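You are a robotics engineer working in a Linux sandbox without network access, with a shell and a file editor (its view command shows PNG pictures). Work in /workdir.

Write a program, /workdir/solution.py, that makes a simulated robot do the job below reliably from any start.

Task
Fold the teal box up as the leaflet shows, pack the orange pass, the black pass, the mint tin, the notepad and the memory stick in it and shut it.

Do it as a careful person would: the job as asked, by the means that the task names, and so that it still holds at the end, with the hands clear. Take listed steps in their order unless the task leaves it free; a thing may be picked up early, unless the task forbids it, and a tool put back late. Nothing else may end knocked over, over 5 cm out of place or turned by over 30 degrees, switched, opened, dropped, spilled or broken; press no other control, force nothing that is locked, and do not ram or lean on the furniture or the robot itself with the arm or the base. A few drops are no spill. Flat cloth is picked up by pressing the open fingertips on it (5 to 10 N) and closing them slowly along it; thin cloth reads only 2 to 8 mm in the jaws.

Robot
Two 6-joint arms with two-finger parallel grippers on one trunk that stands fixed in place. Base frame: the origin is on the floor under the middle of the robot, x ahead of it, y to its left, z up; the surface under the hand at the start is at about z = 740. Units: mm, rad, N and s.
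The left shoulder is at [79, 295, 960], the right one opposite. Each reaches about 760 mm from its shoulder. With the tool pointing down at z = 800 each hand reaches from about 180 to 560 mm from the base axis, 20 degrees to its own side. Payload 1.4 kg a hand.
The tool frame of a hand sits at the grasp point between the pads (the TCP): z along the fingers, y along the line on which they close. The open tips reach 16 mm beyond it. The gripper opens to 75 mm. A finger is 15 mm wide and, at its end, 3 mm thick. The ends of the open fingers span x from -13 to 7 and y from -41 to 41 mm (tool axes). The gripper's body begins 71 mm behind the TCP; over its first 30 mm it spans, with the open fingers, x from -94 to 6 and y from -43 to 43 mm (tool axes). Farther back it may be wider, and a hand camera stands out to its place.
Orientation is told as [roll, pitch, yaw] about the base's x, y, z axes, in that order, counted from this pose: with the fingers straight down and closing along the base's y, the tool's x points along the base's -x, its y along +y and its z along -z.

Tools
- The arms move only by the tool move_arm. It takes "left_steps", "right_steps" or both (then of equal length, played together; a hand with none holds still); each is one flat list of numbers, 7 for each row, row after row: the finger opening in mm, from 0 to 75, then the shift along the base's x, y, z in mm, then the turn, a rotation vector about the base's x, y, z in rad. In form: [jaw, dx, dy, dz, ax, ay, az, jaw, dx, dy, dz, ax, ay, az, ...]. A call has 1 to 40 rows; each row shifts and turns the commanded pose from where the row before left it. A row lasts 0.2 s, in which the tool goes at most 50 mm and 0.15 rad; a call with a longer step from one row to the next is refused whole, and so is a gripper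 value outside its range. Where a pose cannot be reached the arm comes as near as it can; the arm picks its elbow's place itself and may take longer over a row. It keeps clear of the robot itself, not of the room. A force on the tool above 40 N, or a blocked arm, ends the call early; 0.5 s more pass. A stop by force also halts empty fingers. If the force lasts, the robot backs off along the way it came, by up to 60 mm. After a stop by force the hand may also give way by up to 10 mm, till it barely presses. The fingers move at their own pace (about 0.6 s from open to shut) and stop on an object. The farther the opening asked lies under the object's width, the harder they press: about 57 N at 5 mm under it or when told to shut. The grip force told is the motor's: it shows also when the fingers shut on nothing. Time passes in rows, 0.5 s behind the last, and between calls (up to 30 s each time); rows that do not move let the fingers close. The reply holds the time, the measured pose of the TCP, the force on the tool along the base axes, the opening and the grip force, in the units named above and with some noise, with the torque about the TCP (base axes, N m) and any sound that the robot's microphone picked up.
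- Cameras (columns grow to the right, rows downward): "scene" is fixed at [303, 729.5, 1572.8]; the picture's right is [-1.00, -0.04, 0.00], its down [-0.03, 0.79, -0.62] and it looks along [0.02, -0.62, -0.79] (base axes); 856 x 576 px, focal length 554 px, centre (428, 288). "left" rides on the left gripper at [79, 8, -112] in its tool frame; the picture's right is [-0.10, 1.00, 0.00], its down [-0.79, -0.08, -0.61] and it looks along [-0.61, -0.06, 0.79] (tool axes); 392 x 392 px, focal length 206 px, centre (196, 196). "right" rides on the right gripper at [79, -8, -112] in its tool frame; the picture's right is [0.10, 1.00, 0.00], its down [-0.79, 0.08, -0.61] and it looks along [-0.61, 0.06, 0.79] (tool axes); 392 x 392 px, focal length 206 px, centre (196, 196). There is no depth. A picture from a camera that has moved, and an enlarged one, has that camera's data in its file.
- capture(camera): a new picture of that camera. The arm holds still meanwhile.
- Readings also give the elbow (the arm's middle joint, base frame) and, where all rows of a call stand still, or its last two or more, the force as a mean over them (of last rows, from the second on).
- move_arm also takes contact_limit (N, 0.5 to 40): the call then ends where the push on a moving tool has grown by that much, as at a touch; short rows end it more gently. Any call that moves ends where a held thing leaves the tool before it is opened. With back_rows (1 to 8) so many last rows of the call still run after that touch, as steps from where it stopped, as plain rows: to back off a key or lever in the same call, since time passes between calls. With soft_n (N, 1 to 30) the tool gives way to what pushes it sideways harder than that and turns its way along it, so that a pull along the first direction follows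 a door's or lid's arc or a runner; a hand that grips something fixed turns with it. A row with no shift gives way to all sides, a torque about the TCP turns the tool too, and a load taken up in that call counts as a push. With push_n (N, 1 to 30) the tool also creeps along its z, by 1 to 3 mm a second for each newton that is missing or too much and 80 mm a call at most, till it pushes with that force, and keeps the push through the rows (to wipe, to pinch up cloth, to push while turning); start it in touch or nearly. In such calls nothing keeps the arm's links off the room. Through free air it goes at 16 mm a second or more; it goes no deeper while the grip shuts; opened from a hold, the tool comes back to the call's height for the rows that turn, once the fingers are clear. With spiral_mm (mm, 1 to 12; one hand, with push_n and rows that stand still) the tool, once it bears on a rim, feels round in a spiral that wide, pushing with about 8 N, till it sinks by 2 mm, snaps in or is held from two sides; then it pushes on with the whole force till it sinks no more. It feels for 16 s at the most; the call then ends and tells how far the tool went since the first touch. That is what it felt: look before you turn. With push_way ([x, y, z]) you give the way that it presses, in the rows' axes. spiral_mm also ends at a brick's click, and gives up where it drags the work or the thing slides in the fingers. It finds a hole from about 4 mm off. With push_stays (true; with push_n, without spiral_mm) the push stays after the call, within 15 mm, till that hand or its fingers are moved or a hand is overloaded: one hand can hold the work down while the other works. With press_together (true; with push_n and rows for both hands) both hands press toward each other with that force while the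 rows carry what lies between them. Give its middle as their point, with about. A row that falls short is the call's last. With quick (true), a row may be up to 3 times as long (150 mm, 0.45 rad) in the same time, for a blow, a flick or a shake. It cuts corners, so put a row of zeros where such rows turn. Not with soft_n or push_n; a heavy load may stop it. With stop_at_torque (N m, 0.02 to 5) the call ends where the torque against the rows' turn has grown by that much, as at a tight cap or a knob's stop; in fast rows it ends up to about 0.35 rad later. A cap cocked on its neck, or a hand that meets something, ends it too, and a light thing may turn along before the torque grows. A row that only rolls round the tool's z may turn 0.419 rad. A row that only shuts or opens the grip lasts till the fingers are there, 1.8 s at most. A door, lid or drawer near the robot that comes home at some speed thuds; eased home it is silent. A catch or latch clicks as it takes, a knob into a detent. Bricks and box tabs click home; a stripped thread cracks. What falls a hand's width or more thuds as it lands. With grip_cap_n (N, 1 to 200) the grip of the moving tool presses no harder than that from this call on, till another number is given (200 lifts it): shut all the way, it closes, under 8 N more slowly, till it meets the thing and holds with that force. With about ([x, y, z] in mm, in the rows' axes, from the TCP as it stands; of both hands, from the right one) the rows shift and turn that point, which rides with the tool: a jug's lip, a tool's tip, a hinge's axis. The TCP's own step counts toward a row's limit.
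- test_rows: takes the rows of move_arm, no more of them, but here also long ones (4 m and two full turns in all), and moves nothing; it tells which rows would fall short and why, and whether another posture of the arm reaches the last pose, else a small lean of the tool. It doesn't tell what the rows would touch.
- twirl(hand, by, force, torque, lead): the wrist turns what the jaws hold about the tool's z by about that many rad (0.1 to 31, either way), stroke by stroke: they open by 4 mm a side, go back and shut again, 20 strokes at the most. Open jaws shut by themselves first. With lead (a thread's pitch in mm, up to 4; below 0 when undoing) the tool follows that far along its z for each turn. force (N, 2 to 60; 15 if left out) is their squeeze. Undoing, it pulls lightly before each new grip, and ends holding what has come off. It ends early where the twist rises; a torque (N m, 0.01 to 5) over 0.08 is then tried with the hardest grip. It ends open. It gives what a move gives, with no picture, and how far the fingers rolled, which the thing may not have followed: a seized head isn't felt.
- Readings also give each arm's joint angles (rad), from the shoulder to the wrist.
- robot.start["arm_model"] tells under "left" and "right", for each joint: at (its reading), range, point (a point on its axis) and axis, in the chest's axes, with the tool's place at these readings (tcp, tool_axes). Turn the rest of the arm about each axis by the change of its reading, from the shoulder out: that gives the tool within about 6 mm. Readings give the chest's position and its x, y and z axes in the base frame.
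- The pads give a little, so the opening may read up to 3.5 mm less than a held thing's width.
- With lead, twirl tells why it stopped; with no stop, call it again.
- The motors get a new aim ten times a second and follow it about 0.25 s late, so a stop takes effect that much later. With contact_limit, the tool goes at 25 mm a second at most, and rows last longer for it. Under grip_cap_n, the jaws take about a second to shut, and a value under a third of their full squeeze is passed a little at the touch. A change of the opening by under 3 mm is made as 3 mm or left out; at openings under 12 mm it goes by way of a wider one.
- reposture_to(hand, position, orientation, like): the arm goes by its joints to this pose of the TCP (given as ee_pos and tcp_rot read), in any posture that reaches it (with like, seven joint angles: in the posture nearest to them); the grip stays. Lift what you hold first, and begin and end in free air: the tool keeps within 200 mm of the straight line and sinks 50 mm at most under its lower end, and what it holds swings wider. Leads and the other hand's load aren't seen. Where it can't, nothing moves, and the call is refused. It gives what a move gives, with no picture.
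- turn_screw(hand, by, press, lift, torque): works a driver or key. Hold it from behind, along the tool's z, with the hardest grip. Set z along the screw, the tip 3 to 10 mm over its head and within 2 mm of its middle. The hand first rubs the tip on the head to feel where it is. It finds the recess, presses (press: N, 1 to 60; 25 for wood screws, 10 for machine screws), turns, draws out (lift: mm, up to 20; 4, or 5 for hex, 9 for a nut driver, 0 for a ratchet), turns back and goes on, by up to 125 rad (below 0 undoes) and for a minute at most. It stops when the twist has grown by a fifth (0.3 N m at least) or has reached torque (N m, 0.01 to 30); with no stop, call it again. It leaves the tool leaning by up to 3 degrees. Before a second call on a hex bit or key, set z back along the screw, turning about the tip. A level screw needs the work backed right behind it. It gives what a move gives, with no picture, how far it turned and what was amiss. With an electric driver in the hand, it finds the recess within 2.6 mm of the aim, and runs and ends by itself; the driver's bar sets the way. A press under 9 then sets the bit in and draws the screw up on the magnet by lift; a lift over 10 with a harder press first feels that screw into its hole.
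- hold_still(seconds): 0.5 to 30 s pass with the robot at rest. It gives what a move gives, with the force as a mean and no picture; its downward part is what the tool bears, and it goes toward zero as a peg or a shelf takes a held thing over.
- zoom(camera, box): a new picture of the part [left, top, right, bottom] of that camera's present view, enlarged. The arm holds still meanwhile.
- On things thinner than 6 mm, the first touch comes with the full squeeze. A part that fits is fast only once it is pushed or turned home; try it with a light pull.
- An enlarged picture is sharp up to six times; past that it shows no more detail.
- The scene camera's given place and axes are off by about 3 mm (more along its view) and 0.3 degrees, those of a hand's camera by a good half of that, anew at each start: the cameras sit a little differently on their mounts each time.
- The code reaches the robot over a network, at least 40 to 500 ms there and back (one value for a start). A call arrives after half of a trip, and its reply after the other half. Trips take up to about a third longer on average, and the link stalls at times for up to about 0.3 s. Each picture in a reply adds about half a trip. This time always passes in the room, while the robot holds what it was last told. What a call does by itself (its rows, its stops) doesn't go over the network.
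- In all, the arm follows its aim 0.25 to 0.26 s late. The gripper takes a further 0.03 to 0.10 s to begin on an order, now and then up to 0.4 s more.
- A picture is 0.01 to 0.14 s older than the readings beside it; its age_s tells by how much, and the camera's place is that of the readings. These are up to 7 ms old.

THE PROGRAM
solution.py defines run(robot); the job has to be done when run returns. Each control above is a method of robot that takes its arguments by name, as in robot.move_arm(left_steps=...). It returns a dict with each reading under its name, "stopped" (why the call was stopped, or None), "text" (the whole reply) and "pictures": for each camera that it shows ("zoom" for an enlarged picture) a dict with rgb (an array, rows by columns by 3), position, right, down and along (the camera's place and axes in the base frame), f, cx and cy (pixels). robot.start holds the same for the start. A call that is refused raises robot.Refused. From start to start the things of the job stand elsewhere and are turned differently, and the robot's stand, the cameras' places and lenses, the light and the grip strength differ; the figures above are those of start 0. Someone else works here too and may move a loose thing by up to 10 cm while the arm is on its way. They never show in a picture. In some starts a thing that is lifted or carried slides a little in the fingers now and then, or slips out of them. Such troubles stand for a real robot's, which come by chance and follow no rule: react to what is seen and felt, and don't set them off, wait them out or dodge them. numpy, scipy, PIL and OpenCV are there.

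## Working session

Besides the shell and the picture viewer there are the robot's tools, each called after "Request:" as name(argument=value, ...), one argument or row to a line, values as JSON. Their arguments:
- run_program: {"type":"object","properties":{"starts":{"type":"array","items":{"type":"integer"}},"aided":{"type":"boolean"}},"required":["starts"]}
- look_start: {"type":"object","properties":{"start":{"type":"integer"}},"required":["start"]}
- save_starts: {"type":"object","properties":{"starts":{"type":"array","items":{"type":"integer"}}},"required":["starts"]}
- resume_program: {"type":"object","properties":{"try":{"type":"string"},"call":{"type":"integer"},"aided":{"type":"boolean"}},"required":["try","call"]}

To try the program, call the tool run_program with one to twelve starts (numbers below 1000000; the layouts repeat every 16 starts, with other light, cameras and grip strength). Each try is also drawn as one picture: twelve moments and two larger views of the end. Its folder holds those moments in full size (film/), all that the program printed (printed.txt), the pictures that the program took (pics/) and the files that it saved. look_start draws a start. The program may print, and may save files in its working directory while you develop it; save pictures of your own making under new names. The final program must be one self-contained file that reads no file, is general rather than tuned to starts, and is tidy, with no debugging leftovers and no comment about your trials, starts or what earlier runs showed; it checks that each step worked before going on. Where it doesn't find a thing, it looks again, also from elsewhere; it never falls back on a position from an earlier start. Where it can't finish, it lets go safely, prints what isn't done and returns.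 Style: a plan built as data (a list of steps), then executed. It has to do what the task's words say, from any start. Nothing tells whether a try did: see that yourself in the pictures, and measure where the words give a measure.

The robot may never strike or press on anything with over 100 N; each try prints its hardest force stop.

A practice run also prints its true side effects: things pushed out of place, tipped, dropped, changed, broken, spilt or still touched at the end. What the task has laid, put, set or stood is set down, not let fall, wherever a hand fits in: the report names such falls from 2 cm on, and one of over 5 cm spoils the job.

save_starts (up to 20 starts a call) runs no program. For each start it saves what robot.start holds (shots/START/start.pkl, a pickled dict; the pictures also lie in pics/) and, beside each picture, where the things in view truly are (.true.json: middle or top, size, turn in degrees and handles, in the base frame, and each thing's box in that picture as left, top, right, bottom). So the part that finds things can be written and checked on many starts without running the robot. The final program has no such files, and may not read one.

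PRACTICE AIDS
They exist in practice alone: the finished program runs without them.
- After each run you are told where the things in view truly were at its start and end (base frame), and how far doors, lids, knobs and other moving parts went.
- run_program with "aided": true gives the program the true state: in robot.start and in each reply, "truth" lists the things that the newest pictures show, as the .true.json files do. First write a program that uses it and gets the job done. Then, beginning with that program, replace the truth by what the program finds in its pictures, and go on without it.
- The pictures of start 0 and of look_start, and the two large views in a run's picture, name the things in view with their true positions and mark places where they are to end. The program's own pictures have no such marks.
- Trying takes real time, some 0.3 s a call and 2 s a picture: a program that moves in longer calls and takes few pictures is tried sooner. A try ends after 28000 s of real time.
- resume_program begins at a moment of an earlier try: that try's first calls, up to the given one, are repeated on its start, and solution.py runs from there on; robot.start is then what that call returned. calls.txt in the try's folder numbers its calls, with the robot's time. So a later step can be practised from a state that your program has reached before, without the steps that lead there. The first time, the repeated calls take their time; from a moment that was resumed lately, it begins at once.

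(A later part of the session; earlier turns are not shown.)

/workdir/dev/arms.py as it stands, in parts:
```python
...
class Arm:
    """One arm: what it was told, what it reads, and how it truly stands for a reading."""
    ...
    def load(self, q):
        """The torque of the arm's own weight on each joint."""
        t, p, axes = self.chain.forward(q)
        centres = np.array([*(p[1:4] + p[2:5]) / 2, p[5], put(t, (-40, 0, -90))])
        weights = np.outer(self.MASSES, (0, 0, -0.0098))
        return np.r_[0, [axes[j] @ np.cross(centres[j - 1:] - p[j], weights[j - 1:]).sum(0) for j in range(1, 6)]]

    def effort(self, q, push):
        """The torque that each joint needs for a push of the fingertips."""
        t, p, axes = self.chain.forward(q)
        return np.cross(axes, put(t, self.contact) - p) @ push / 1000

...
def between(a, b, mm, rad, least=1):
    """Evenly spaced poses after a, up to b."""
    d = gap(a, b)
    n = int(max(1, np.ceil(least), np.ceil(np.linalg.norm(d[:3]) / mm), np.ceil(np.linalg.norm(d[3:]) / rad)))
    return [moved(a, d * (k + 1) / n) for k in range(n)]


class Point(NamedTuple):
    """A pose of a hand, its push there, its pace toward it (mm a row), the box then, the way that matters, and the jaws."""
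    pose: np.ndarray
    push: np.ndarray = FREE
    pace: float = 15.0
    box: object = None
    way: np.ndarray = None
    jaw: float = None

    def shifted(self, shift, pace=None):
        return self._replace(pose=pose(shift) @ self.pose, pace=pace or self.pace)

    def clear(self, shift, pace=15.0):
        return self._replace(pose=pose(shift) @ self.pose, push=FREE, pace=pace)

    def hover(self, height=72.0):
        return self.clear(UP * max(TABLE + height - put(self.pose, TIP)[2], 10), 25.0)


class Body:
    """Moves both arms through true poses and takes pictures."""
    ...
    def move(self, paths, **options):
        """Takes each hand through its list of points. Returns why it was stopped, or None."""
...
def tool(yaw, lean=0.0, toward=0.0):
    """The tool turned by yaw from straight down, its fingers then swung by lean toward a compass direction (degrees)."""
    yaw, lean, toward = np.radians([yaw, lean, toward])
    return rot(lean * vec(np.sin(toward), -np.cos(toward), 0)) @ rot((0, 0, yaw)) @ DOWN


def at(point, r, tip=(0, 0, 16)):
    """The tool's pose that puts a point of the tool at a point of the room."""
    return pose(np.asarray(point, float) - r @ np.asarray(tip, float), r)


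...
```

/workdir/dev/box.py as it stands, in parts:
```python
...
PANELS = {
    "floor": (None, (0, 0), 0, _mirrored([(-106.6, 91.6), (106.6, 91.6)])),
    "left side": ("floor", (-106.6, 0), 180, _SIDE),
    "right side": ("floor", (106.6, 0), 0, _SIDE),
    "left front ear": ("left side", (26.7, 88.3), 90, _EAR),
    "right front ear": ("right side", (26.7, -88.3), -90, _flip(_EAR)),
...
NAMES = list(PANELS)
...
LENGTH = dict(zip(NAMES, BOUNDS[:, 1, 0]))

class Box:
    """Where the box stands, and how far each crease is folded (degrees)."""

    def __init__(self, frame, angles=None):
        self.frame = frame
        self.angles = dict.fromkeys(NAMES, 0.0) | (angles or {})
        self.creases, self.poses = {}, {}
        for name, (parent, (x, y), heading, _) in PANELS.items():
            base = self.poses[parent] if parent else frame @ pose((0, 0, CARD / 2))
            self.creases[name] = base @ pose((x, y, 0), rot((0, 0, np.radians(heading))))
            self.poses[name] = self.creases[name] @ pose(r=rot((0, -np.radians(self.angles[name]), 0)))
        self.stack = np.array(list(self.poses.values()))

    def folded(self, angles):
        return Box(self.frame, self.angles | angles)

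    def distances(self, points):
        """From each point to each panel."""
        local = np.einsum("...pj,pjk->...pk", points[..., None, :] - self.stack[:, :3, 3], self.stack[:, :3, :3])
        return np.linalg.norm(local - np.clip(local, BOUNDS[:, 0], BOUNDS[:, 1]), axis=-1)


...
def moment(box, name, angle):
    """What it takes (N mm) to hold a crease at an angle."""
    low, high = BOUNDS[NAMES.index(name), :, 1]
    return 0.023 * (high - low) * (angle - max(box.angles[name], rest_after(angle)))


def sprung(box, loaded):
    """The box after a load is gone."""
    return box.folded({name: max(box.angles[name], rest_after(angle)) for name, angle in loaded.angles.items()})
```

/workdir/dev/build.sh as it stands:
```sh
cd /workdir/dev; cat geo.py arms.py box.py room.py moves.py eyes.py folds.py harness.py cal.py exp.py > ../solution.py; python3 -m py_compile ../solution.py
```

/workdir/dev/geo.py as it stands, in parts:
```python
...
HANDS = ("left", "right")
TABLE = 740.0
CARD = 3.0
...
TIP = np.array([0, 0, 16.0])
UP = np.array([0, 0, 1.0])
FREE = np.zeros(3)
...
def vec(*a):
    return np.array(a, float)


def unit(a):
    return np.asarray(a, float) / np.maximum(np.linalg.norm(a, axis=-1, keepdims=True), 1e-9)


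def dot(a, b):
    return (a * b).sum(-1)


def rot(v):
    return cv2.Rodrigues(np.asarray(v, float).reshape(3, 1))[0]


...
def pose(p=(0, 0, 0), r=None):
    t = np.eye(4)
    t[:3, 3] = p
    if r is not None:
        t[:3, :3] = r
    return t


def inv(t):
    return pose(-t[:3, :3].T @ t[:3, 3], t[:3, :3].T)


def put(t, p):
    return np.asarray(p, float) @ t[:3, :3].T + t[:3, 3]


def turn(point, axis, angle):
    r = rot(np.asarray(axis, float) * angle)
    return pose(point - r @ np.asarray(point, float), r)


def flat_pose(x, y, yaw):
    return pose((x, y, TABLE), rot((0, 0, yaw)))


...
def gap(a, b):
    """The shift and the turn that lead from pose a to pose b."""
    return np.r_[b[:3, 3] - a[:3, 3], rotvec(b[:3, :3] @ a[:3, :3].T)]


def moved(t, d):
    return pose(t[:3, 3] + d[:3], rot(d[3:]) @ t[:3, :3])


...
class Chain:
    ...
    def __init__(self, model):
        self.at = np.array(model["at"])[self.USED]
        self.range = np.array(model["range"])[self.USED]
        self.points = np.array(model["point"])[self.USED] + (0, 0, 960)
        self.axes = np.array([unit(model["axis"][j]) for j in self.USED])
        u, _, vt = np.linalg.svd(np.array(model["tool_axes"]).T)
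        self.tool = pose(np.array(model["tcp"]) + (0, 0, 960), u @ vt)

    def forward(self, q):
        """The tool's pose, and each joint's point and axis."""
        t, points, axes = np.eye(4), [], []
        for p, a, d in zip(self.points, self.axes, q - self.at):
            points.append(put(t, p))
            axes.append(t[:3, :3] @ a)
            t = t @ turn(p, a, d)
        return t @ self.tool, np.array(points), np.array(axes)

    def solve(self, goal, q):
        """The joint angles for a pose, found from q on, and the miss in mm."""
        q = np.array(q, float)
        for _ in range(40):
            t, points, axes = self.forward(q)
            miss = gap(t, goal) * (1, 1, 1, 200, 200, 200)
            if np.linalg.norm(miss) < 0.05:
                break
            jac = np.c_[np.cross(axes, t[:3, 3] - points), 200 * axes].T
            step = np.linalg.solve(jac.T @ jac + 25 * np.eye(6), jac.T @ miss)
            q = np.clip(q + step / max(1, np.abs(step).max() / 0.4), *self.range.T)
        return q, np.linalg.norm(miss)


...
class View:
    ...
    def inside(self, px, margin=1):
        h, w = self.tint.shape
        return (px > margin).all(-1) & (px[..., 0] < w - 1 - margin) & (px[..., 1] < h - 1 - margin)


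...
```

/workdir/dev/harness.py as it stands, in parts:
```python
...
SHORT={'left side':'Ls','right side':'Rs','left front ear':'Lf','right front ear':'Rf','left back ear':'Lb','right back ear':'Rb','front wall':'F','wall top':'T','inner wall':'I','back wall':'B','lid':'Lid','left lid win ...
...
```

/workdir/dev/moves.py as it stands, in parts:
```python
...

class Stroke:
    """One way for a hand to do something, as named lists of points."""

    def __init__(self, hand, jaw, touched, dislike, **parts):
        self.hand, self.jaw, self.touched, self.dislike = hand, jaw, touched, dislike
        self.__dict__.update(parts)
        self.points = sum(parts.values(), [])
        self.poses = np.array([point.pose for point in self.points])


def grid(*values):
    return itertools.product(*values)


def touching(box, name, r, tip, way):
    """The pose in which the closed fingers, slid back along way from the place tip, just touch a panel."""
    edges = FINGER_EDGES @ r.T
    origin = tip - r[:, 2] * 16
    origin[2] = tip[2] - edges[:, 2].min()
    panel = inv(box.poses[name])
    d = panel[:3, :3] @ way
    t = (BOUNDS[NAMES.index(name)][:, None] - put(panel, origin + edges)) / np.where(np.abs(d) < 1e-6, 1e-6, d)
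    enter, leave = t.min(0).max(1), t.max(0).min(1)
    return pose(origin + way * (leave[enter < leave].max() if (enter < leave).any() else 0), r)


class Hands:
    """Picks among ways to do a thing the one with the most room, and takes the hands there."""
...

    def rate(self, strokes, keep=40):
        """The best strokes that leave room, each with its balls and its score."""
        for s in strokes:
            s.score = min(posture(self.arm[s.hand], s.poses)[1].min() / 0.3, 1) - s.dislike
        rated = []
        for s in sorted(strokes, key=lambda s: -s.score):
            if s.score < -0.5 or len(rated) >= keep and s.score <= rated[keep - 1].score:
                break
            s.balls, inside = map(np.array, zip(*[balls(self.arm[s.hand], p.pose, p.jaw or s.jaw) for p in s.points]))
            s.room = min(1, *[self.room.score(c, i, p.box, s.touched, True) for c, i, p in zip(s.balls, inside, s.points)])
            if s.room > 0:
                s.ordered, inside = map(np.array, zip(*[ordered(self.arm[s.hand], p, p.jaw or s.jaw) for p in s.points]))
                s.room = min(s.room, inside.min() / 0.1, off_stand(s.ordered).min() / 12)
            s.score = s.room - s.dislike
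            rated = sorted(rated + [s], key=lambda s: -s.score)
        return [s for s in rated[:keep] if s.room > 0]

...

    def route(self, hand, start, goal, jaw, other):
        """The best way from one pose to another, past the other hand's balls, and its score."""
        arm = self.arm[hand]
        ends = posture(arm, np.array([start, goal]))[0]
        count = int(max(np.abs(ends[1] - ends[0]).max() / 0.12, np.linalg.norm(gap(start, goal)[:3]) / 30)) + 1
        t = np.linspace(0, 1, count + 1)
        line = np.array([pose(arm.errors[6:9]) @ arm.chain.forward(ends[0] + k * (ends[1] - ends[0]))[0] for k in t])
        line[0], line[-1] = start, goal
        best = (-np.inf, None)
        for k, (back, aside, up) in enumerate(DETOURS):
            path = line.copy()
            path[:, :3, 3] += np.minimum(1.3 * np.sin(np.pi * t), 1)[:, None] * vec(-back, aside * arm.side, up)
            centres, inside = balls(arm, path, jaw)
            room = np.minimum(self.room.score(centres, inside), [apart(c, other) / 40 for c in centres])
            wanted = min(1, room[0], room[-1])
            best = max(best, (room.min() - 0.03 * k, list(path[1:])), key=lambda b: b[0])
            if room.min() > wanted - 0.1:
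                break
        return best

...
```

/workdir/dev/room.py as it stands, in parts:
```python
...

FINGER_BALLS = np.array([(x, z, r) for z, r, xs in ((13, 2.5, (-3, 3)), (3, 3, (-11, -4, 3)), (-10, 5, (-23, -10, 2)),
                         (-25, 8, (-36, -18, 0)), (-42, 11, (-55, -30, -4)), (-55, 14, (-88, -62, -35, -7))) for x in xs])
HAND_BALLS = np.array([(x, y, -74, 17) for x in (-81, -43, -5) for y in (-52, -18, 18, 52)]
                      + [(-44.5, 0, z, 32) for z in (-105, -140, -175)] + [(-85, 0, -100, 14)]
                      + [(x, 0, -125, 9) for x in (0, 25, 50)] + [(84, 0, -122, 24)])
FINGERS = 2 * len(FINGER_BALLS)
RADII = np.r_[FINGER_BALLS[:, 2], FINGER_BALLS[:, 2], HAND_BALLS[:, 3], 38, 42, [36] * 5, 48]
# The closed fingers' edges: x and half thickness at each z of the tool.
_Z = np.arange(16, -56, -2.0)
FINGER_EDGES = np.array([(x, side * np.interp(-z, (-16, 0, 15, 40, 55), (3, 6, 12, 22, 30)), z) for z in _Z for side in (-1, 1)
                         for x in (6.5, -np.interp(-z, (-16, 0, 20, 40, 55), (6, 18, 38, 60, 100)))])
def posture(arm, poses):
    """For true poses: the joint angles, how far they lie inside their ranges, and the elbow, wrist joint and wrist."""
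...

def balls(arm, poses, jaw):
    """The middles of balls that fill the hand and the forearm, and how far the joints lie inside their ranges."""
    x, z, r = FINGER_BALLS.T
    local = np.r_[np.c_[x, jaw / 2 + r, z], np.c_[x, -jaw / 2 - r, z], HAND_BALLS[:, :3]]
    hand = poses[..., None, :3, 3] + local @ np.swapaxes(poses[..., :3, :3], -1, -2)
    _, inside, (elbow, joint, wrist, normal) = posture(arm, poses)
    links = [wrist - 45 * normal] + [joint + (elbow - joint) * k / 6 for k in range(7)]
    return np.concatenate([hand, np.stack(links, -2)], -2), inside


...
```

View /tmp/a.png

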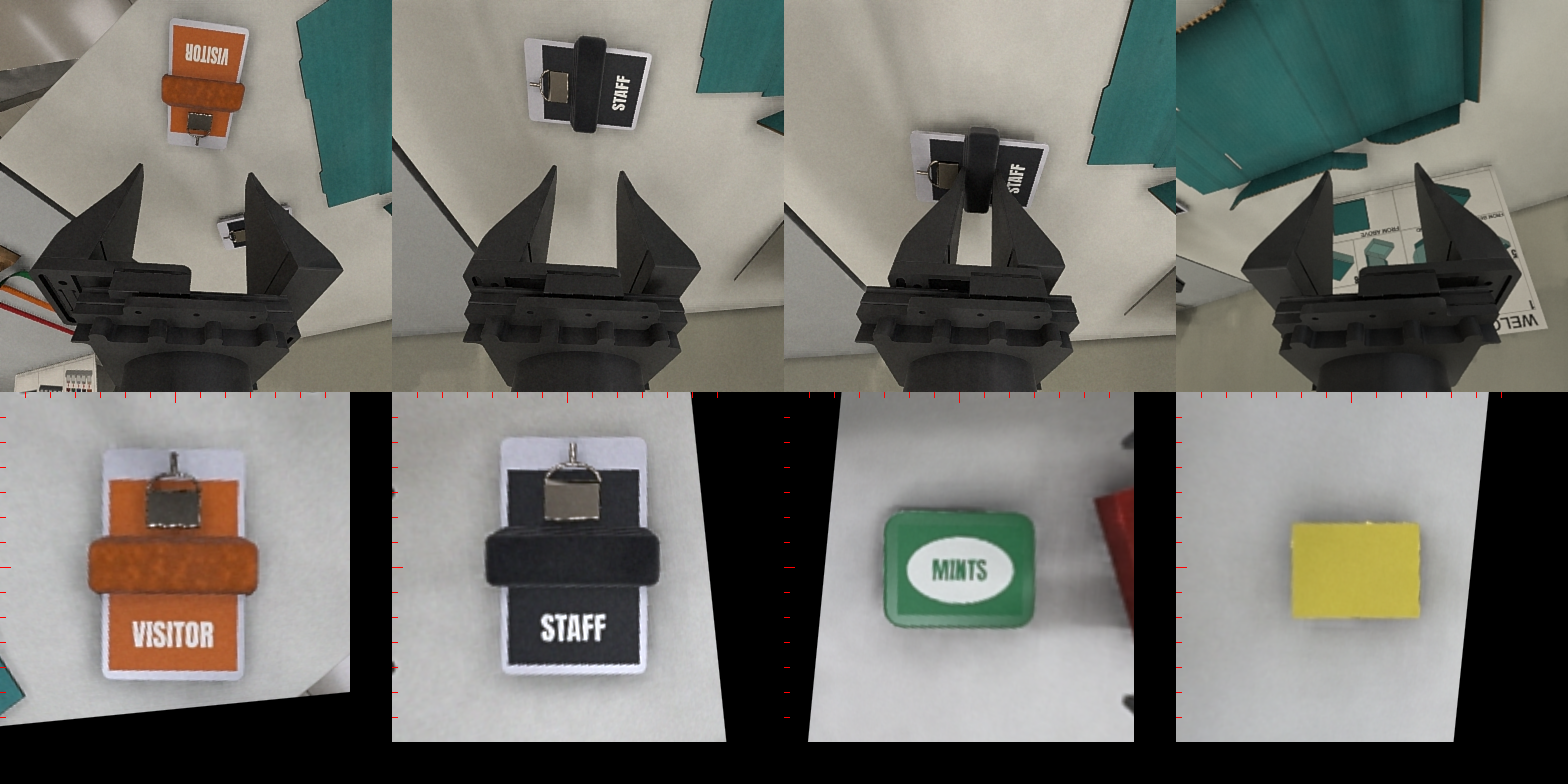

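```bash
cd /workdir/dev
python - <<'E'
s=open('geo.py').read()
old=s[s.index('        self.tool = pose(np.array(model["tcp"])'):s.index('    def solve')]
new='''        self.tool = pose(np.array(model["tcp"]) + (0, 0, 960), u @ vt)
        self.twists = [(turn(p, a, np.pi / 2) - turn(p, a, -np.pi / 2)) / 2 for p, a in zip(self.points, self.axes)]

    def forward(self, q):
        """The tool's pose, and each joint's point and axis."""
        t, points, axes = np.eye(4), [], []
        for p, a, twist, d in zip(self.points, self.axes, self.twists, np.moveaxis(q - self.at, -1, 0)[..., None, None]):
            t = t + t @ (np.sin(d) * twist + (1 - np.cos(d)) * (twist @ twist))
            points.append(t[..., :3, :3] @ p + t[..., :3, 3])
            axes.append(t[..., :3, :3] @ a)
        return t @ self.tool, np.stack(points, -2), np.stack(axes, -2)

'''
s=s.replace(old,new).replace('''def rot(v):''','''def grid(*values):
    return list(itertools.product(*values))


def rot(v):''')
open('geo.py','w').write(s)
s=open('arms.py').read()
s=s.replace('''        return np.cross(axes, put(t, self.contact) - p) @ push / 1000''','''        return dot(np.cross(axes, (t[..., :3, :3] @ self.contact + t[..., :3, 3])[..., None, :] - p), push[..., None, :]) / 1000''')
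open('arms.py','w').write(s)
s=open('room.py').read()
s=s[:s.index('def balls(')]+'''def balls(arm, poses, jaws):
    """The middles of balls that fill the hand and the forearm, and how far the joints lie inside their ranges."""
    local = BALLS + np.asarray(jaws, float)[..., None, None] * OPENING
    hand = poses[..., None, :3, 3] + local @ np.swapaxes(poses[..., :3, :3], -1, -2)
    _, inside, (elbow, joint, wrist, normal) = posture(arm, poses)
    links = [wrist - 45 * normal] + [joint + (elbow - joint) * k / 6 for k in range(7)]
    return np.concatenate([hand, np.stack(links, -2)], -2), inside


def ordered(arm, poses, pushes, jaws):
    """The balls where the controller takes the hand to be: it sees the command, which lies beyond a pushing hand."""
    q = posture(arm, poses)[0] - arm.errors[:6]
    return balls(arm, arm.chain.forward(q + arm.effort(q, pushes) / Arm.STIFFNESS)[0], jaws)


def apart(a, b):
    """The least gap between two hands' balls."""
    square = dot(a, a)[..., None] + dot(b, b)[..., None, :] - 2 * a @ np.swapaxes(b, -1, -2)
    return (np.sqrt(np.maximum(square, 0)) - RADII[:, None] - RADII).min((-1, -2))


def off_stand(centres):
    return np.hypot(np.maximum(centres[..., 0] - 140, 0), np.maximum(centres[..., 2] - 880, 0)) - 18 - RADII


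def off_block(points, frame, size):
    """The distances of points from a block that stands on a frame."""
    local = put(inv(frame), points) - (0, 0, size[2] / 2)
    return np.linalg.norm(np.maximum(np.abs(local) - np.divide(size, 2), 0), axis=-1)


class Room:
    """What the hands have to keep clear of. A score of 1 is ample room; below 0 they touch."""

    def __init__(self, box):
        self.box = box
        self.edge = 0.0
        self.things = {}

    def box_score(self, centres, box, touched=()):
        """For each pose of a hand; touched names what its fingers are meant to meet."""
        gaps = box.distances(centres) - RADII[:, None]
        gaps[..., :FINGERS, [name in touched for name in NAMES]] = np.inf
        return (gaps.min(-1) / AMPLE).min(-1)

    def score(self, centres, inside, touched=()):
        """The same for all but the box."""
        x, y, z = np.moveaxis(centres, -1, 0)
        shoulder = np.hypot(np.hypot(x - 60, np.abs(y) - 300), np.maximum(np.abs(z - 950) - 50, 0)) - 55
        terms = [off_stand(centres) / 25, (shoulder - RADII) / 45, np.where(RADII < 6 * bool(touched), 1, (z - TABLE - RADII) / AMPLE)]
        terms += [(off_block(centres, frame, SIZES[name]) - RADII) / AMPLE for name, frame in self.things.items() if name not in touched]
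        self.terms = [inside / 0.3] + [t.min(-1) for t in terms] # DEV
        return np.minimum(np.min(terms, (0, -1)), inside / 0.3)
'''
s=s.replace('''FINGERS = 2 * len(FINGER_BALLS)
''','''FINGERS = 2 * len(FINGER_BALLS)
BALLS = np.array([(x, side * r, z) for side in (1, -1) for x, z, r in FINGER_BALLS] + list(HAND_BALLS[:, :3]))
OPENING = np.outer(np.sign(BALLS[:, 1]) * (np.arange(len(BALLS)) < FINGERS), (0, 0.5, 0))
''').replace('''# The closed fingers' edges''','''AMPLE = np.where(RADII < 10, 6.0, 14.0)
# The closed fingers' edges''')
s=s.replace('''
FINGER_BALLS =''','''
SIZES = {"orange pass": (64, 94, 15), "black pass": (64, 94, 15), "mint tin": (61, 47, 19), "notepad": (51, 38, 18),
         "memory stick": (70, 30, 18), "leaflet": (6, 440, 296)}
FINGER_BALLS =''',1)
open('room.py','w').write(s)

s=open('moves.py').read()
a=s.index('class Stroke:'); b=s.index('def touching')
s=s[:a]+'''class Stroke:
    """One way for a hand to do something, as named lists of points. Each point's box is in the frame it was planned in."""

    def __init__(self, jaw, touched, dislike, how, **parts):
        self.jaw, self.touched, self.dislike, self.how, self.parts = jaw, touched, dislike, how, parts
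        self.__dict__.update(parts)
        self.points = sum(parts.values(), [])
        self.poses = np.array([point.pose for point in self.points])
        self.pushes = np.array([point.push for point in self.points])
        self.jaws = np.array([point.jaw or jaw for point in self.points])

    def placed(self, hand, move):
        """The stroke as one hand makes it after all has been moved."""
        s, r = copy.copy(self), move[:3, :3]
        s.hand, s.move, s.poses, s.pushes = hand, move, move @ self.poses, self.pushes @ r.T
        return s

    def aim(self, move):
        """Sets the points where they are to be made."""
        self.__dict__.update({part: [point.placed(move) for point in points] for part, points in self.parts.items()})


'''+s[b:]
a=s.index('    def rate('); b=s.index('    def route')
s=s[:a]+'''    def rate(self, hand, strokes, move, keep):
        """The best strokes that leave a hand room, each with its balls and its score."""
        arm, rated = self.arm[hand], []
        starts = np.cumsum([0] + [len(s.points) for s in strokes[:-1]])
        reach = np.minimum.reduceat(posture(arm, move @ np.concatenate([s.poses for s in strokes]))[1], starts) / 0.3
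        hopes = np.where(reach > 0, np.minimum(reach, 1) - [s.dislike for s in strokes], -np.inf)
        for k in np.argsort(-hopes, kind="stable"):
            if hopes[k] <= (rated[keep - 1].score if len(rated) >= keep else -np.inf):
                break
            s = strokes[k].placed(hand, move)
            s.balls, inside = balls(arm, s.poses, s.jaws)
            pressed = (s.poses[:, 0, :3] @ TIP + s.poses[:, 0, 3])[s.pushes[:, 2] < -8]
            s.room = min(1, *self.room.score(s.balls, inside, s.touched), *(pressed - self.room.edge) / 10)
            if s.room > 0:
                s.ordered, inside = ordered(arm, s.poses, s.pushes, s.jaws)
                s.room = min(s.room, inside.min() / 0.1, off_stand(s.ordered).min() / 12)
            if s.room > 0:
                s.room = min(s.room, *[self.room.box_score(c, p.box, s.touched) for c, p in zip(put(inv(move), s.balls), s.points)])
            if s.room > 0:
                s.score = s.room - s.dislike
                rated = sorted(rated + [s], key=lambda s: -s.score)
        return rated[:keep]

    def best(self, works, holds, move, hands=HANDS):
        """The score of the best stroke, or pair of strokes for the two hands, and the strokes."""
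        best = (-1.0, ())
        for hand in hands:
            rated = self.rate(hand, works, move, 30 if holds else 1)
            others = self.rate(HANDS[hand == "left"], holds, move, 100) if holds and rated else []
            for work in rated:
                if not holds:
                    best = max(best, (work.score, (work,)), key=lambda b: b[0])
                for hold in others:
                    dislike, pressing = work.dislike + hold.dislike, len(hold.come)
                    room = min(work.room, hold.room)
                    for a, b, least, ample in ((work.balls, hold.balls, 0, 40), (work.ordered, hold.ordered, 20, 20)):
                        if room > max(best[0] + dislike, 0):
                            room = min(room, (apart(a, b[pressing]).min() - least) / ample)
                    if room > max(best[0] + dislike, 0):
                        best = (room - dislike, (work, hold))
        return best

'''+s[b:]
open('moves.py','w').write(s)
s=open('arms.py').read()
s=s.replace('''    def shifted(self''','''    def placed(self, move):
        return self._replace(pose=move @ self.pose, push=move[:3, :3] @ self.push, way=move[:3, :3] @ self.way)

    def shifted(self''').replace('way: np.ndarray = None','way: np.ndarray = FREE')
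open('arms.py','w').write(s)
E
cat > ways.py <<'E'

# ---------------------------------------------------------------- ways to work on the box

FRONT = ("front wall", "wall top", "inner wall")
PALM = vec(-98, 0, -62)


def leaning(crease, yaw, out, along):
    """The tool turned by yaw in a level crease's axes, its fingers swung outward and along the crease (degrees)."""
    return crease[:3, :3] @ rot((0, -np.radians(out), 0)) @ rot((np.radians(along), 0, 0)) @ tool(yaw)


def standing(point, r):
    """The pose in which the closed fingers stand on a point."""
    return at(point + UP * (16 * r[2, 2] - (FINGER_EDGES @ r[2]).min()), r)


def tiptoe(point, r):
    """The pose in which the lowest edge of the closed fingers stands on a point."""
    heights = FINGER_EDGES @ r[2]
    return at(point, r, np.average(FINGER_EDGES, 0, np.exp(2 * (heights.min() - heights))))


def pressing(points, touched, dislike, how, height=72, jaw=0):
    """The stroke that lands at the first point, presses through all, and lifts off."""
    first, last = points[0], points[-1]
    return Stroke(jaw, touched, dislike, how, come=[first.hover(height), first.clear(9 * UP), first.clear(FREE, 3)], press=points,
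                  leave=[last.clear(FREE, 8), last.clear(9 * UP), last.hover(height)])


def floor_holds(before, after, press=14, spots=grid((-77, -26, 26, 77), (-62, -20, 20, 62))):
    """Ways to hold the box down by its floor."""
    leans = [(0, 0)] + grid((18, 34), range(0, 360, 45))
    return [pressing([Point(standing(vec(x, y, TABLE + CARD), tool(yaw, *lean)), -press * UP, 8, state) for state in (before, after)],
                     ["floor"], lean[0] / 400, (x, y, yaw, *lean)) for (x, y), yaw, lean in grid(spots, range(0, 360, 45), leans)]


def top_holds(state):
    """Ways to hold the box down by the top of its front wall, leaning out of the lid's way."""
    crease = state.creases["front wall"]
    return [pressing([Point(tiptoe(put(crease, (-3.6, along, 55.5)), leaning(crease, yaw, -lean, tilt)), -15 * UP, 8, state)],
                     FRONT, abs(tilt) / 100, (yaw, lean, tilt, along), 100)
            for yaw, lean, tilt, along in grid((-90, 90), (32, 45), (-18, 0, 18), (-45, 0, 45))]


def wall_holds(box, name):
    """Ways to hold a side between the jaws."""
    strokes = []
    for how in grid((-90, 90), (-32, -16, 0, 16, 32), (-70, -50, 50, 70)):
        yaw, tilt, along = how
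        grip = Point(at(put(box.poses[name], (26, along, 0)), leaning(box.creases[name], yaw, box.angles[name] - 90, tilt)), box=box, pace=10)
        strokes.append(Stroke(26, [name], abs(tilt) / 400, how, come=[grip.hover(80), grip], press=[grip._replace(jaw=1, push=-6 * UP)],
                              leave=[grip, grip.hover(80)]))
    return strokes


def slide_ways(box, goal):
    """Ways to slide the box to another frame with the open fingers pressed on a flat panel."""
    spots = [("floor", x, y) for x, y in grid((-40, 0, 40), (-35, 0, 35))]
    spots += [("back wall", 0, 115)] * bool(box.angles["back wall"] < 4)
    states = [box] + [Box(step, box.angles) for step in between(box.frame, goal, 40, 0.2, 2)]
    strokes = []
    for (name, x, y), yaw, lean in grid(spots, range(0, 360, 30), (-30, -15, 0, 15, 30)):
        poses = [state.frame @ standing(vec(x, y, CARD), tool(yaw, lean, yaw)) for state in states]
        ways = [FREE] + [unit(gap(a, b)[:3]) for a, b in zip(poses, poses[1:])]
        points = [Point(p, -16 * UP + 6 * way, 8, state, way) for p, way, state in zip(poses, ways, states)]
        strokes.append(pressing(points, [name, "floor", "lid"], abs(lean) / 200 + np.hypot(x, y - 70) / 500, (x, y, yaw, lean), jaw=70))
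    return strokes, None


class Straddle:
    """Open fingers over a short panel: one stands on its parent, back from the crease, the other moves the panel."""

    def __init__(self, box, name, yaw, lean, along):
        self.box, self.name, self.yaw, self.lean, self.along = box, name, yaw, lean, along
        self.names = FRONT[1:] if name == "wall top" else (name,)
        self.length = sum(LENGTH[name] for name in self.names)
        self.angle = max(sum(box.angles[name] for name in self.names), 0)
        self.span = self.length * np.cos(np.radians(self.angle))

    def point(self, back, swing, width, angle=None, press=22.0, thrust=0.0, squeeze=0.0, rock=0.0):
        crease = self.box.creases[self.name]
        r = leaning(crease, self.yaw, swing, self.lean + rock)
        heel = vec(-np.clip(20 * r[2, 0] * np.cos(np.radians(swing)), -6, 6), -np.sign(r[:, 1] @ crease[:3, 0]) * (width / 2 + 3), 16)
        state = self.box if angle is None else self.box.folded(dict.fromkeys(self.names, angle / len(self.names)))
        return Point(at(put(crease, (-back - 3, self.along, CARD / 2)), r, heel), -press * UP - thrust * crease[:3, 0], 8,
                     state, FREE, width - squeeze)

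    def land(self, back, width):
        first = self.point(back, -3.5, width)
        return [first.clear(8 * UP), first.clear(FREE, 3), first]

    def pry(self, back, width):
        """Lifts the panel by the grip of one pad on its edge."""
        return [self.point(back, swing, width, self.angle + swing + 6, thrust=3, squeeze=7) for swing in np.linspace(-3, 29, 7)]

    def rocking(self, back, width):
        """Lets the gripped edge walk up the pad."""
        return [self.point(back, -2, width, thrust=2, squeeze=10, rock=rock) for rock in (4, 8, 8, 0, -8, -8, 0, 8, 8, 0, -8, -8, 0, 0)]

    def over(self, back, angle):
        """The point at which the moving finger has pushed the panel past upright to an angle."""
        a = np.radians(angle)
        arc = np.degrees(np.arctan2(0.65 * back * np.sin(a) - CARD * np.cos(a), back + 0.65 * back * np.cos(a)))
        swing = min(angle - 90, 30, arc if angle > 130 else 90)
        width = (CARD / 2 * (1 + np.cos(a)) + back * np.sin(a)) / np.sin(a - np.radians(swing))
        return self.point(back, swing, width, angle, squeeze=2)

    def release(self, back, swing, width, jaw):
        opening = [self.point(back, swing, w, press=16) for w in np.linspace(width, jaw, int(max(jaw - width, 0)) // 9 + 2)[1:]]
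        return opening + opening[-1:] + [opening[-1].clear(FREE, 8), opening[-1].clear(8 * UP)]


def fold_ways(box, name, peak):
    """Ways to fold a short panel with one hand."""
    strokes, flat = [], box.folded(dict.fromkeys(FRONT[1:] if name == "wall top" else [name], 0))
    for how in grid((-90, 90), (-20, -12, 0, 12, 20), (-15, 0, 15) if name == "wall top" else (-40, -20, 0, 20, 40)):
        fingers = Straddle(flat, name, *how)
        jaw, back = min(fingers.length + 22, 75), min(9, 63 - fingers.length)
        land = fingers.land(back, jaw)
        bend = [fingers.pry(back, jaw - 13)[-1], fingers.over(12, 120)] + [fingers.over(44, 125), fingers.over(44, peak)] * (peak > 120)
        straight = np.array([y for x, y in PANELS[fingers.names[-1]][3] if x == LENGTH[fingers.names[-1]]])
        if straight.min() + 10 < fingers.along < straight.max() - 10:
            strokes.append(Stroke(jaw, [PANELS[name][0], *fingers.names], abs(fingers.lean) / 40 + abs(fingers.along) / 1000, how,
                                  come=[land[0].hover(), land[0], land[2]], bend=bend, leave=[fingers.point(12, 5, 75, 70).hover(80)]))
    return strokes, None


def pushing(box, name, peak, r, spot, count=8):
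    """The points at which the closed fingers push a panel round, at a spot of it."""
    points = []
    for angle in np.r_[np.linspace(box.angles[name], peak - 8, count), peak]:
        state = box.folded({name: angle})
        way = state.poses[name][:3, 2]
        force = moment(box, name, angle) / spot[0] + ("side" in name) * np.interp(angle, (135, 150), (0, 11))
        points.append(Point(touching(state, name, r, put(state.poses[name], (*spot, 0)), -way), force * way, 6, state, way))
    return points


def push_ways(box, name, peak):
    """Ways to push an ear or a raised side round, and to hold against it."""
    if "ear" in name:
        box = box.folded({PANELS[name][0]: 85})
        holds = wall_holds(box, PANELS[name][0])
        options = [(tool(yaw, *lean), (40, np.sign(box.poses[name][2, 1]) * 4), lean[0] / 150, (yaw, *lean))
                   for yaw, lean in grid(range(0, 360, 45), [(0, 0)] + grid((18, 28), range(0, 360, 45)))]
    else:
        holds = floor_holds(box, box.folded({name: peak}))
        options = [(leaning(box.creases[name], yaw, -lean, tilt), (40, along), abs(tilt) / 150 + abs(lean - 10) / 150, (yaw, lean, tilt, along))
                   for yaw, lean, tilt, along in grid((-120, -90, -60, 60, 90, 120), (-10, 0, 10, 20), (-18, 0, 18), (-45, 0, 45))]
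    strokes = []
    for r, spot, dislike, how in options:
        push = pushing(box, name, peak, r, spot)
        after = sprung(box, push[-1].box)
        back = [point.clear(FREE, 10) for point in pushing(after.folded({name: after.angles[name] - 10}), name, peak, r, spot, 3)[2::-1]]
        first, last = (point.clear(-14 * unit(point.way * (1, 1, 0))) for point in (push[0], back[-1]))
        strokes.append(Stroke(0, [name], dislike, how, come=[first.hover(85), first], push=push, leave=back + [last, last.hover(85)]))
    return strokes, holds


def raise_front_ways(box):
    """Ways to lean a fingertip on the bend of the front wall's top and carry the wall upright by it."""
    crease, strokes = box.creases["front wall"], []
    start = max(box.angles["front wall"], 0)
    for how in grid((-90, 90), (-18, 0, 18), (-25, 0, 25)):
        yaw, tilt, along = how
        r, lift = leaning(crease, yaw, -30, tilt), []
        for angle in np.r_[start, np.arange(start, 62, 10)]:
            state = box.folded({"front wall": angle})
            plate = state.poses["front wall"]
            spot = put(state.poses["inner wall"], (0, along, 0)) + 4 * plate[:3, 0] - 2.5 * UP
            spot[2] = max(spot[2], TABLE + 0.5)
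            force = plate[:3, :3] @ (-9, 0, min(angle / 3, 4)) if lift else -9 * plate[:3, 0] - 2 * UP
            lift.append(Point(standing(spot, r), force, 7, state, plate[:3, 2]))
        push = pushing(box.folded({"front wall": 70}), "front wall", 91, r, (44, along), 3)
        first, last = lift[0].clear(22 * crease[:3, 0]), push[0].clear(40 * crease[:3, 0])._replace(box=sprung(box, push[-1].box))
        strokes.append(Stroke(0, FRONT, abs(tilt) / 100, how, come=[first.hover(), first.clear(8 * UP), first.clear(FREE, 3)],
                              push=lift + push, leave=[push[0].clear(FREE), last, last.clear(30 * crease[:3, 0] + 70 * UP)]))
    return strokes, floor_holds(box, push[-1].box)


def roll_ways(box):
    """Ways to roll the inner wall over the ears with one finger while the other backs the front wall, and to press it home."""
    crease, strokes = box.creases["front wall"], []
    outward = crease[:3, 0]
    front, bend = box.angles["front wall"], box.angles["wall top"] + box.angles["inner wall"]
    # the front wall's angle, the bend of its top, the spot on the inner wall, the tool's lean, the other finger's gap
    steps = [(front, bend, 22, 25, 70), ((front + 80) / 2, (bend + 80) / 2, 22, 25, 70), (80, 80, 22, 25, 70), (80, 100, 22, 25, 45),
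             (87, 100, 22, 22, 4), (89, 118, 28, 15, 2), (90, 135, 33, 8, 2), (90, 148, 40, 2, 1), (90, 153, 46, 0, 0)]
    done = box.folded(dict.fromkeys(FRONT, 90))
    for yaw in (-90, 90):
        side, roll = np.sign(leaning(crease, yaw, 0, 0)[:, 0] @ crease[:3, 1]), []
        for front, bend, spot, lean, slack in steps:
            state = box.folded({"front wall": front, "wall top": bend / 2, "inner wall": bend / 2})
            r = leaning(crease, yaw, -lean, 0)
            normal = state.poses["inner wall"][:3, 2]
            tip = put(state.poses["inner wall"], (spot, side * 45, -CARD / 2))
            width = np.clip(((crease[:3, 3] - tip) @ outward + CARD / 2 + slack) / np.cos(np.radians(lean)), 9, 75)
            heel = vec(-np.clip(20 * r[2, 0], -6, 6), -np.sign(r[:, 1] @ outward) * (width / 2 + 3 * np.clip((110 - bend) / 40, 0, 1)), 16)
            roll.append(Point(at(tip, r, heel), 5 * (bend > 80) * (normal if slack > 10 else normal * UP), 5, state, normal, width))
        astride = [Point(at(put(crease, (-3.4, side * 45, height)), leaning(crease, yaw, 0, side * tilt)), FREE, pace, done, FREE, jaw)
                   for tilt, height, pace, jaw in ((0, 10, 3, 6.5), (0, 14, 6, 13), (10, 18, 6, 13), (21, 23, 6, 13), (21, 18, 6, 9.6), (21, 24, 6, 24))]
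        first = roll[0].clear(14 * outward)
        strokes.append(Stroke(75, (*FRONT, "left front ear", "right front ear", "palm"), 0, (yaw,), come=[first.hover(125), first], roll=roll,
                              pinch=astride[:1], tilt=astride[1:4], seat=astride[4:5], leave=[astride[5], astride[5].hover(95)]))
    return strokes, floor_holds(box, done)


def raise_back_ways(box):
    """Ways to take the lid by a wing and draw it up, and the back wall with it."""
    crease, strokes = box.creases["back wall"], []
    for wing, last in grid(("left lid wing", "right lid wing"), (0, 12, 24)):
        def point(back, lid, pull):
            state = box.folded({"back wall": back, "lid": lid})
            r = leaning(crease, 180, np.interp(back + lid, (0, 80), (-15, last)), 0)
            spot = put(state.poses[wing], (30, 8 if "left" in wing else -8, 0))
            return Point(at(spot, r, (0, 0, 6)), state.poses["lid"][:3, :3] @ (pull, 0, pull), 8, state, FREE, 1)
        first, end = point(box.angles["back wall"], box.angles["lid"], 0)._replace(jaw=28), point(22, 0, 0)._replace(jaw=28)
        lift = [point(back, 0, pull) for back, pull in ((15, 2), (30, 2), (45, 2), (58, 2), (40, 0), (22, 0))]
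        strokes.append(Stroke(28, [wing], (24 - last) / 150, (wing == "left lid wing", last), come=[first.clear(-60 * first.pose[:3, 2]), first],
                              lift=lift, leave=[end, end.clear(-70 * end.pose[:3, 2])]))
    return strokes, floor_holds(box, lift[3].box, 20, grid((-60, 0, 60), (-35, 0)))


def lid_point(box, r, along, back, lid, down):
    """The point at which the closed fingers hold the lid in a state, their tips some way under its end."""
    state = box.folded({"back wall": back, "lid": lid})
    plate = state.poses["lid"]
    normal = plate[:3, 2]
    if back + lid < 90:
        tip, way = put(plate, (LENGTH["lid"], along, 0)) - down * UP, state.frame[:3, 1]
    else:
        tip, way = put(plate, (LENGTH["lid"] - down, along, 0)), -normal
    return Point(touching(state, "lid", r, tip, way), normal, 10, state, normal)


def shut_ways(box):
    """Ways to push the back wall up and the lid over with the closed fingers."""
    crease, strokes = box.creases["back wall"], []
    # the back wall's angle, the lid's, and how far from the lid's end the fingertips are
    steps = [(box.angles["back wall"], box.angles["lid"], 22), (30, 0, 26), (50, 7, 32), (70, 10, 38), (88, 12, 42), (90, 28, 42), (90, 43, 44), (90, 58, 48)]
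    for how in grid((-90, 90), (32, 40), (-18, 0, 18), (-40, 0, 40)):
        yaw, lean, tilt, along = how
        r = leaning(crease, yaw, -lean, tilt)
        swing = [lid_point(box, r, along, *step) for step in steps]
        shut = [lid_point(box, r, along, 90, lid, 48)._replace(pace=4) for lid in (71, 76, 80, 86, 91)]
        first = swing[0].clear(20 * crease[:3, 0])
        strokes.append(Stroke(0, ["lid", "lid flap"], abs(tilt) / 100 + (lean - 32) / 100, how,
                              come=[first.clear(30 * crease[:3, 0] + 90 * UP), first], swing=swing, shut=shut[:2]))
    return strokes, top_holds(swing[-1].box)
E
python - <<'E'
s=open('box.py').read()
s=s.replace('''    def folded(self, angles):
        return Box(self.frame, self.angles | angles)
''','''        self.known = {}

    def folded(self, angles):
        angles = self.angles | angles
        key = tuple(angles.values())
        if key not in self.known:
            self.known[key] = Box(self.frame, angles)
        return self.known[key]
''').replace('''values()))

        self.known''','''values()))
        self.known''')
s=s.replace('''

class Box:''','''
HOME = flat_pose(0, 0, 0)


class Box:''').replace(']))\n\nHOME',']))\nHOME')
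open('box.py','w').write(s)
s=open('room.py').read()
s=s.replace('gaps[..., :FINGERS, [name','gaps[..., :len(BALLS) if "palm" in touched else FINGERS, [name')
open('room.py','w').write(s)
E
sed -i 's/eyes.py folds.py/eyes.py ways.py/' build.sh
cat > maps.py <<'E'
from load import *
S=lambda **k: Box(HOME,{n:k[s] for n,s in SHORT.items() if s in k})
sides=dict(Ls=92,Rs=92,Lf=-30,Rf=-30,Lb=-30,Rb=-30); ears=dict(Ls=85,Rs=85,Lf=85,Rf=85,Lb=90,Rb=90); tray=ears|dict(F=90,T=80,I=100,Ls=90,Rs=90,Lf=90,Rf=90); lid=tray|dict(Lw=87,Rw=87,Fl=87)
OPS={'foldRs':lambda:fold_ways(S(),'right side',130),'pushRs':lambda:push_ways(S(Rs=62),'right side',155),'Rf':lambda:push_ways(S(**sides),'right front ear',142),'Rb':lambda:push_ways(S(**sides),'right back ear',156),'Rw':lambda:fold_ways(S(**ears),'right lid wing',165),
'foldLs':lambda:fold_ways(S(),'left side',130),'pushLs':lambda:push_ways(S(Ls=62),'left side',155),'Lf':lambda:push_ways(S(**sides),'left front ear',142),'Lb':lambda:push_ways(S(**sides),'left back ear',156),'Lw':lambda:fold_ways(S(**ears),'left lid wing',165),
'T':lambda:fold_ways(S(**ears),'wall top',110),'F':lambda:raise_front_ways(S(**ears,T=31,I=32)),'roll':lambda:roll_ways(S(**ears,F=48,T=31,I=32)),'Fl':lambda:fold_ways(S(**tray,Lw=87,Rw=87),'lid flap',165),'B':lambda:raise_back_ways(S(**lid)),'shut':lambda:shut_ways(S(**lid,B=14,Lid=-3))}
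class R: start=pickle.load(open('../shots/0/start.pkl','rb'))
h=Hands(Body(R),Room(Box(HOME)))
X=np.arange(320,521,25); Y=np.arange(-180,101,40); A=(-24,-12,0,12,24)
if __name__=='__main__':
  for name in sys.argv[1].split(','):
    t=time.time(); w,ho=OPS[name](); t1=time.time()
    M=np.array([[[h.best(w,ho,flat_pose(x,y,np.radians(a))@inv(HOME))[0] for y in Y] for x in X] for a in A]); np.save(f'/tmp/map_{name}.npy',M)
    print(name,len(w),ho and len(ho),'%.1f %.2f'%(t1-t,(time.time()-t1)/M.size),flush=True)
E
export OMP_NUM_THREADS=1; (python maps.py foldRs,pushRs,Rf,Rb,Rw,T,F,shut & python maps.py foldLs,pushLs,Lf,Lb,Lw,roll,Fl,B; wait)
```

```text
foldRs 50 None 0.0 0.00
foldLs 50 None 0.0 0.01
pushRs 216 2176 0.4 0.50
Rf 136 40 0.2 0.10
Rb 136 40 0.2 0.17
Rw 40 None 0.1 0.00
T 30 None 0.0 0.03
Still running in the background as job /tmp/bash_jobs.1000/7d2dc94228be (pid 2131).
```

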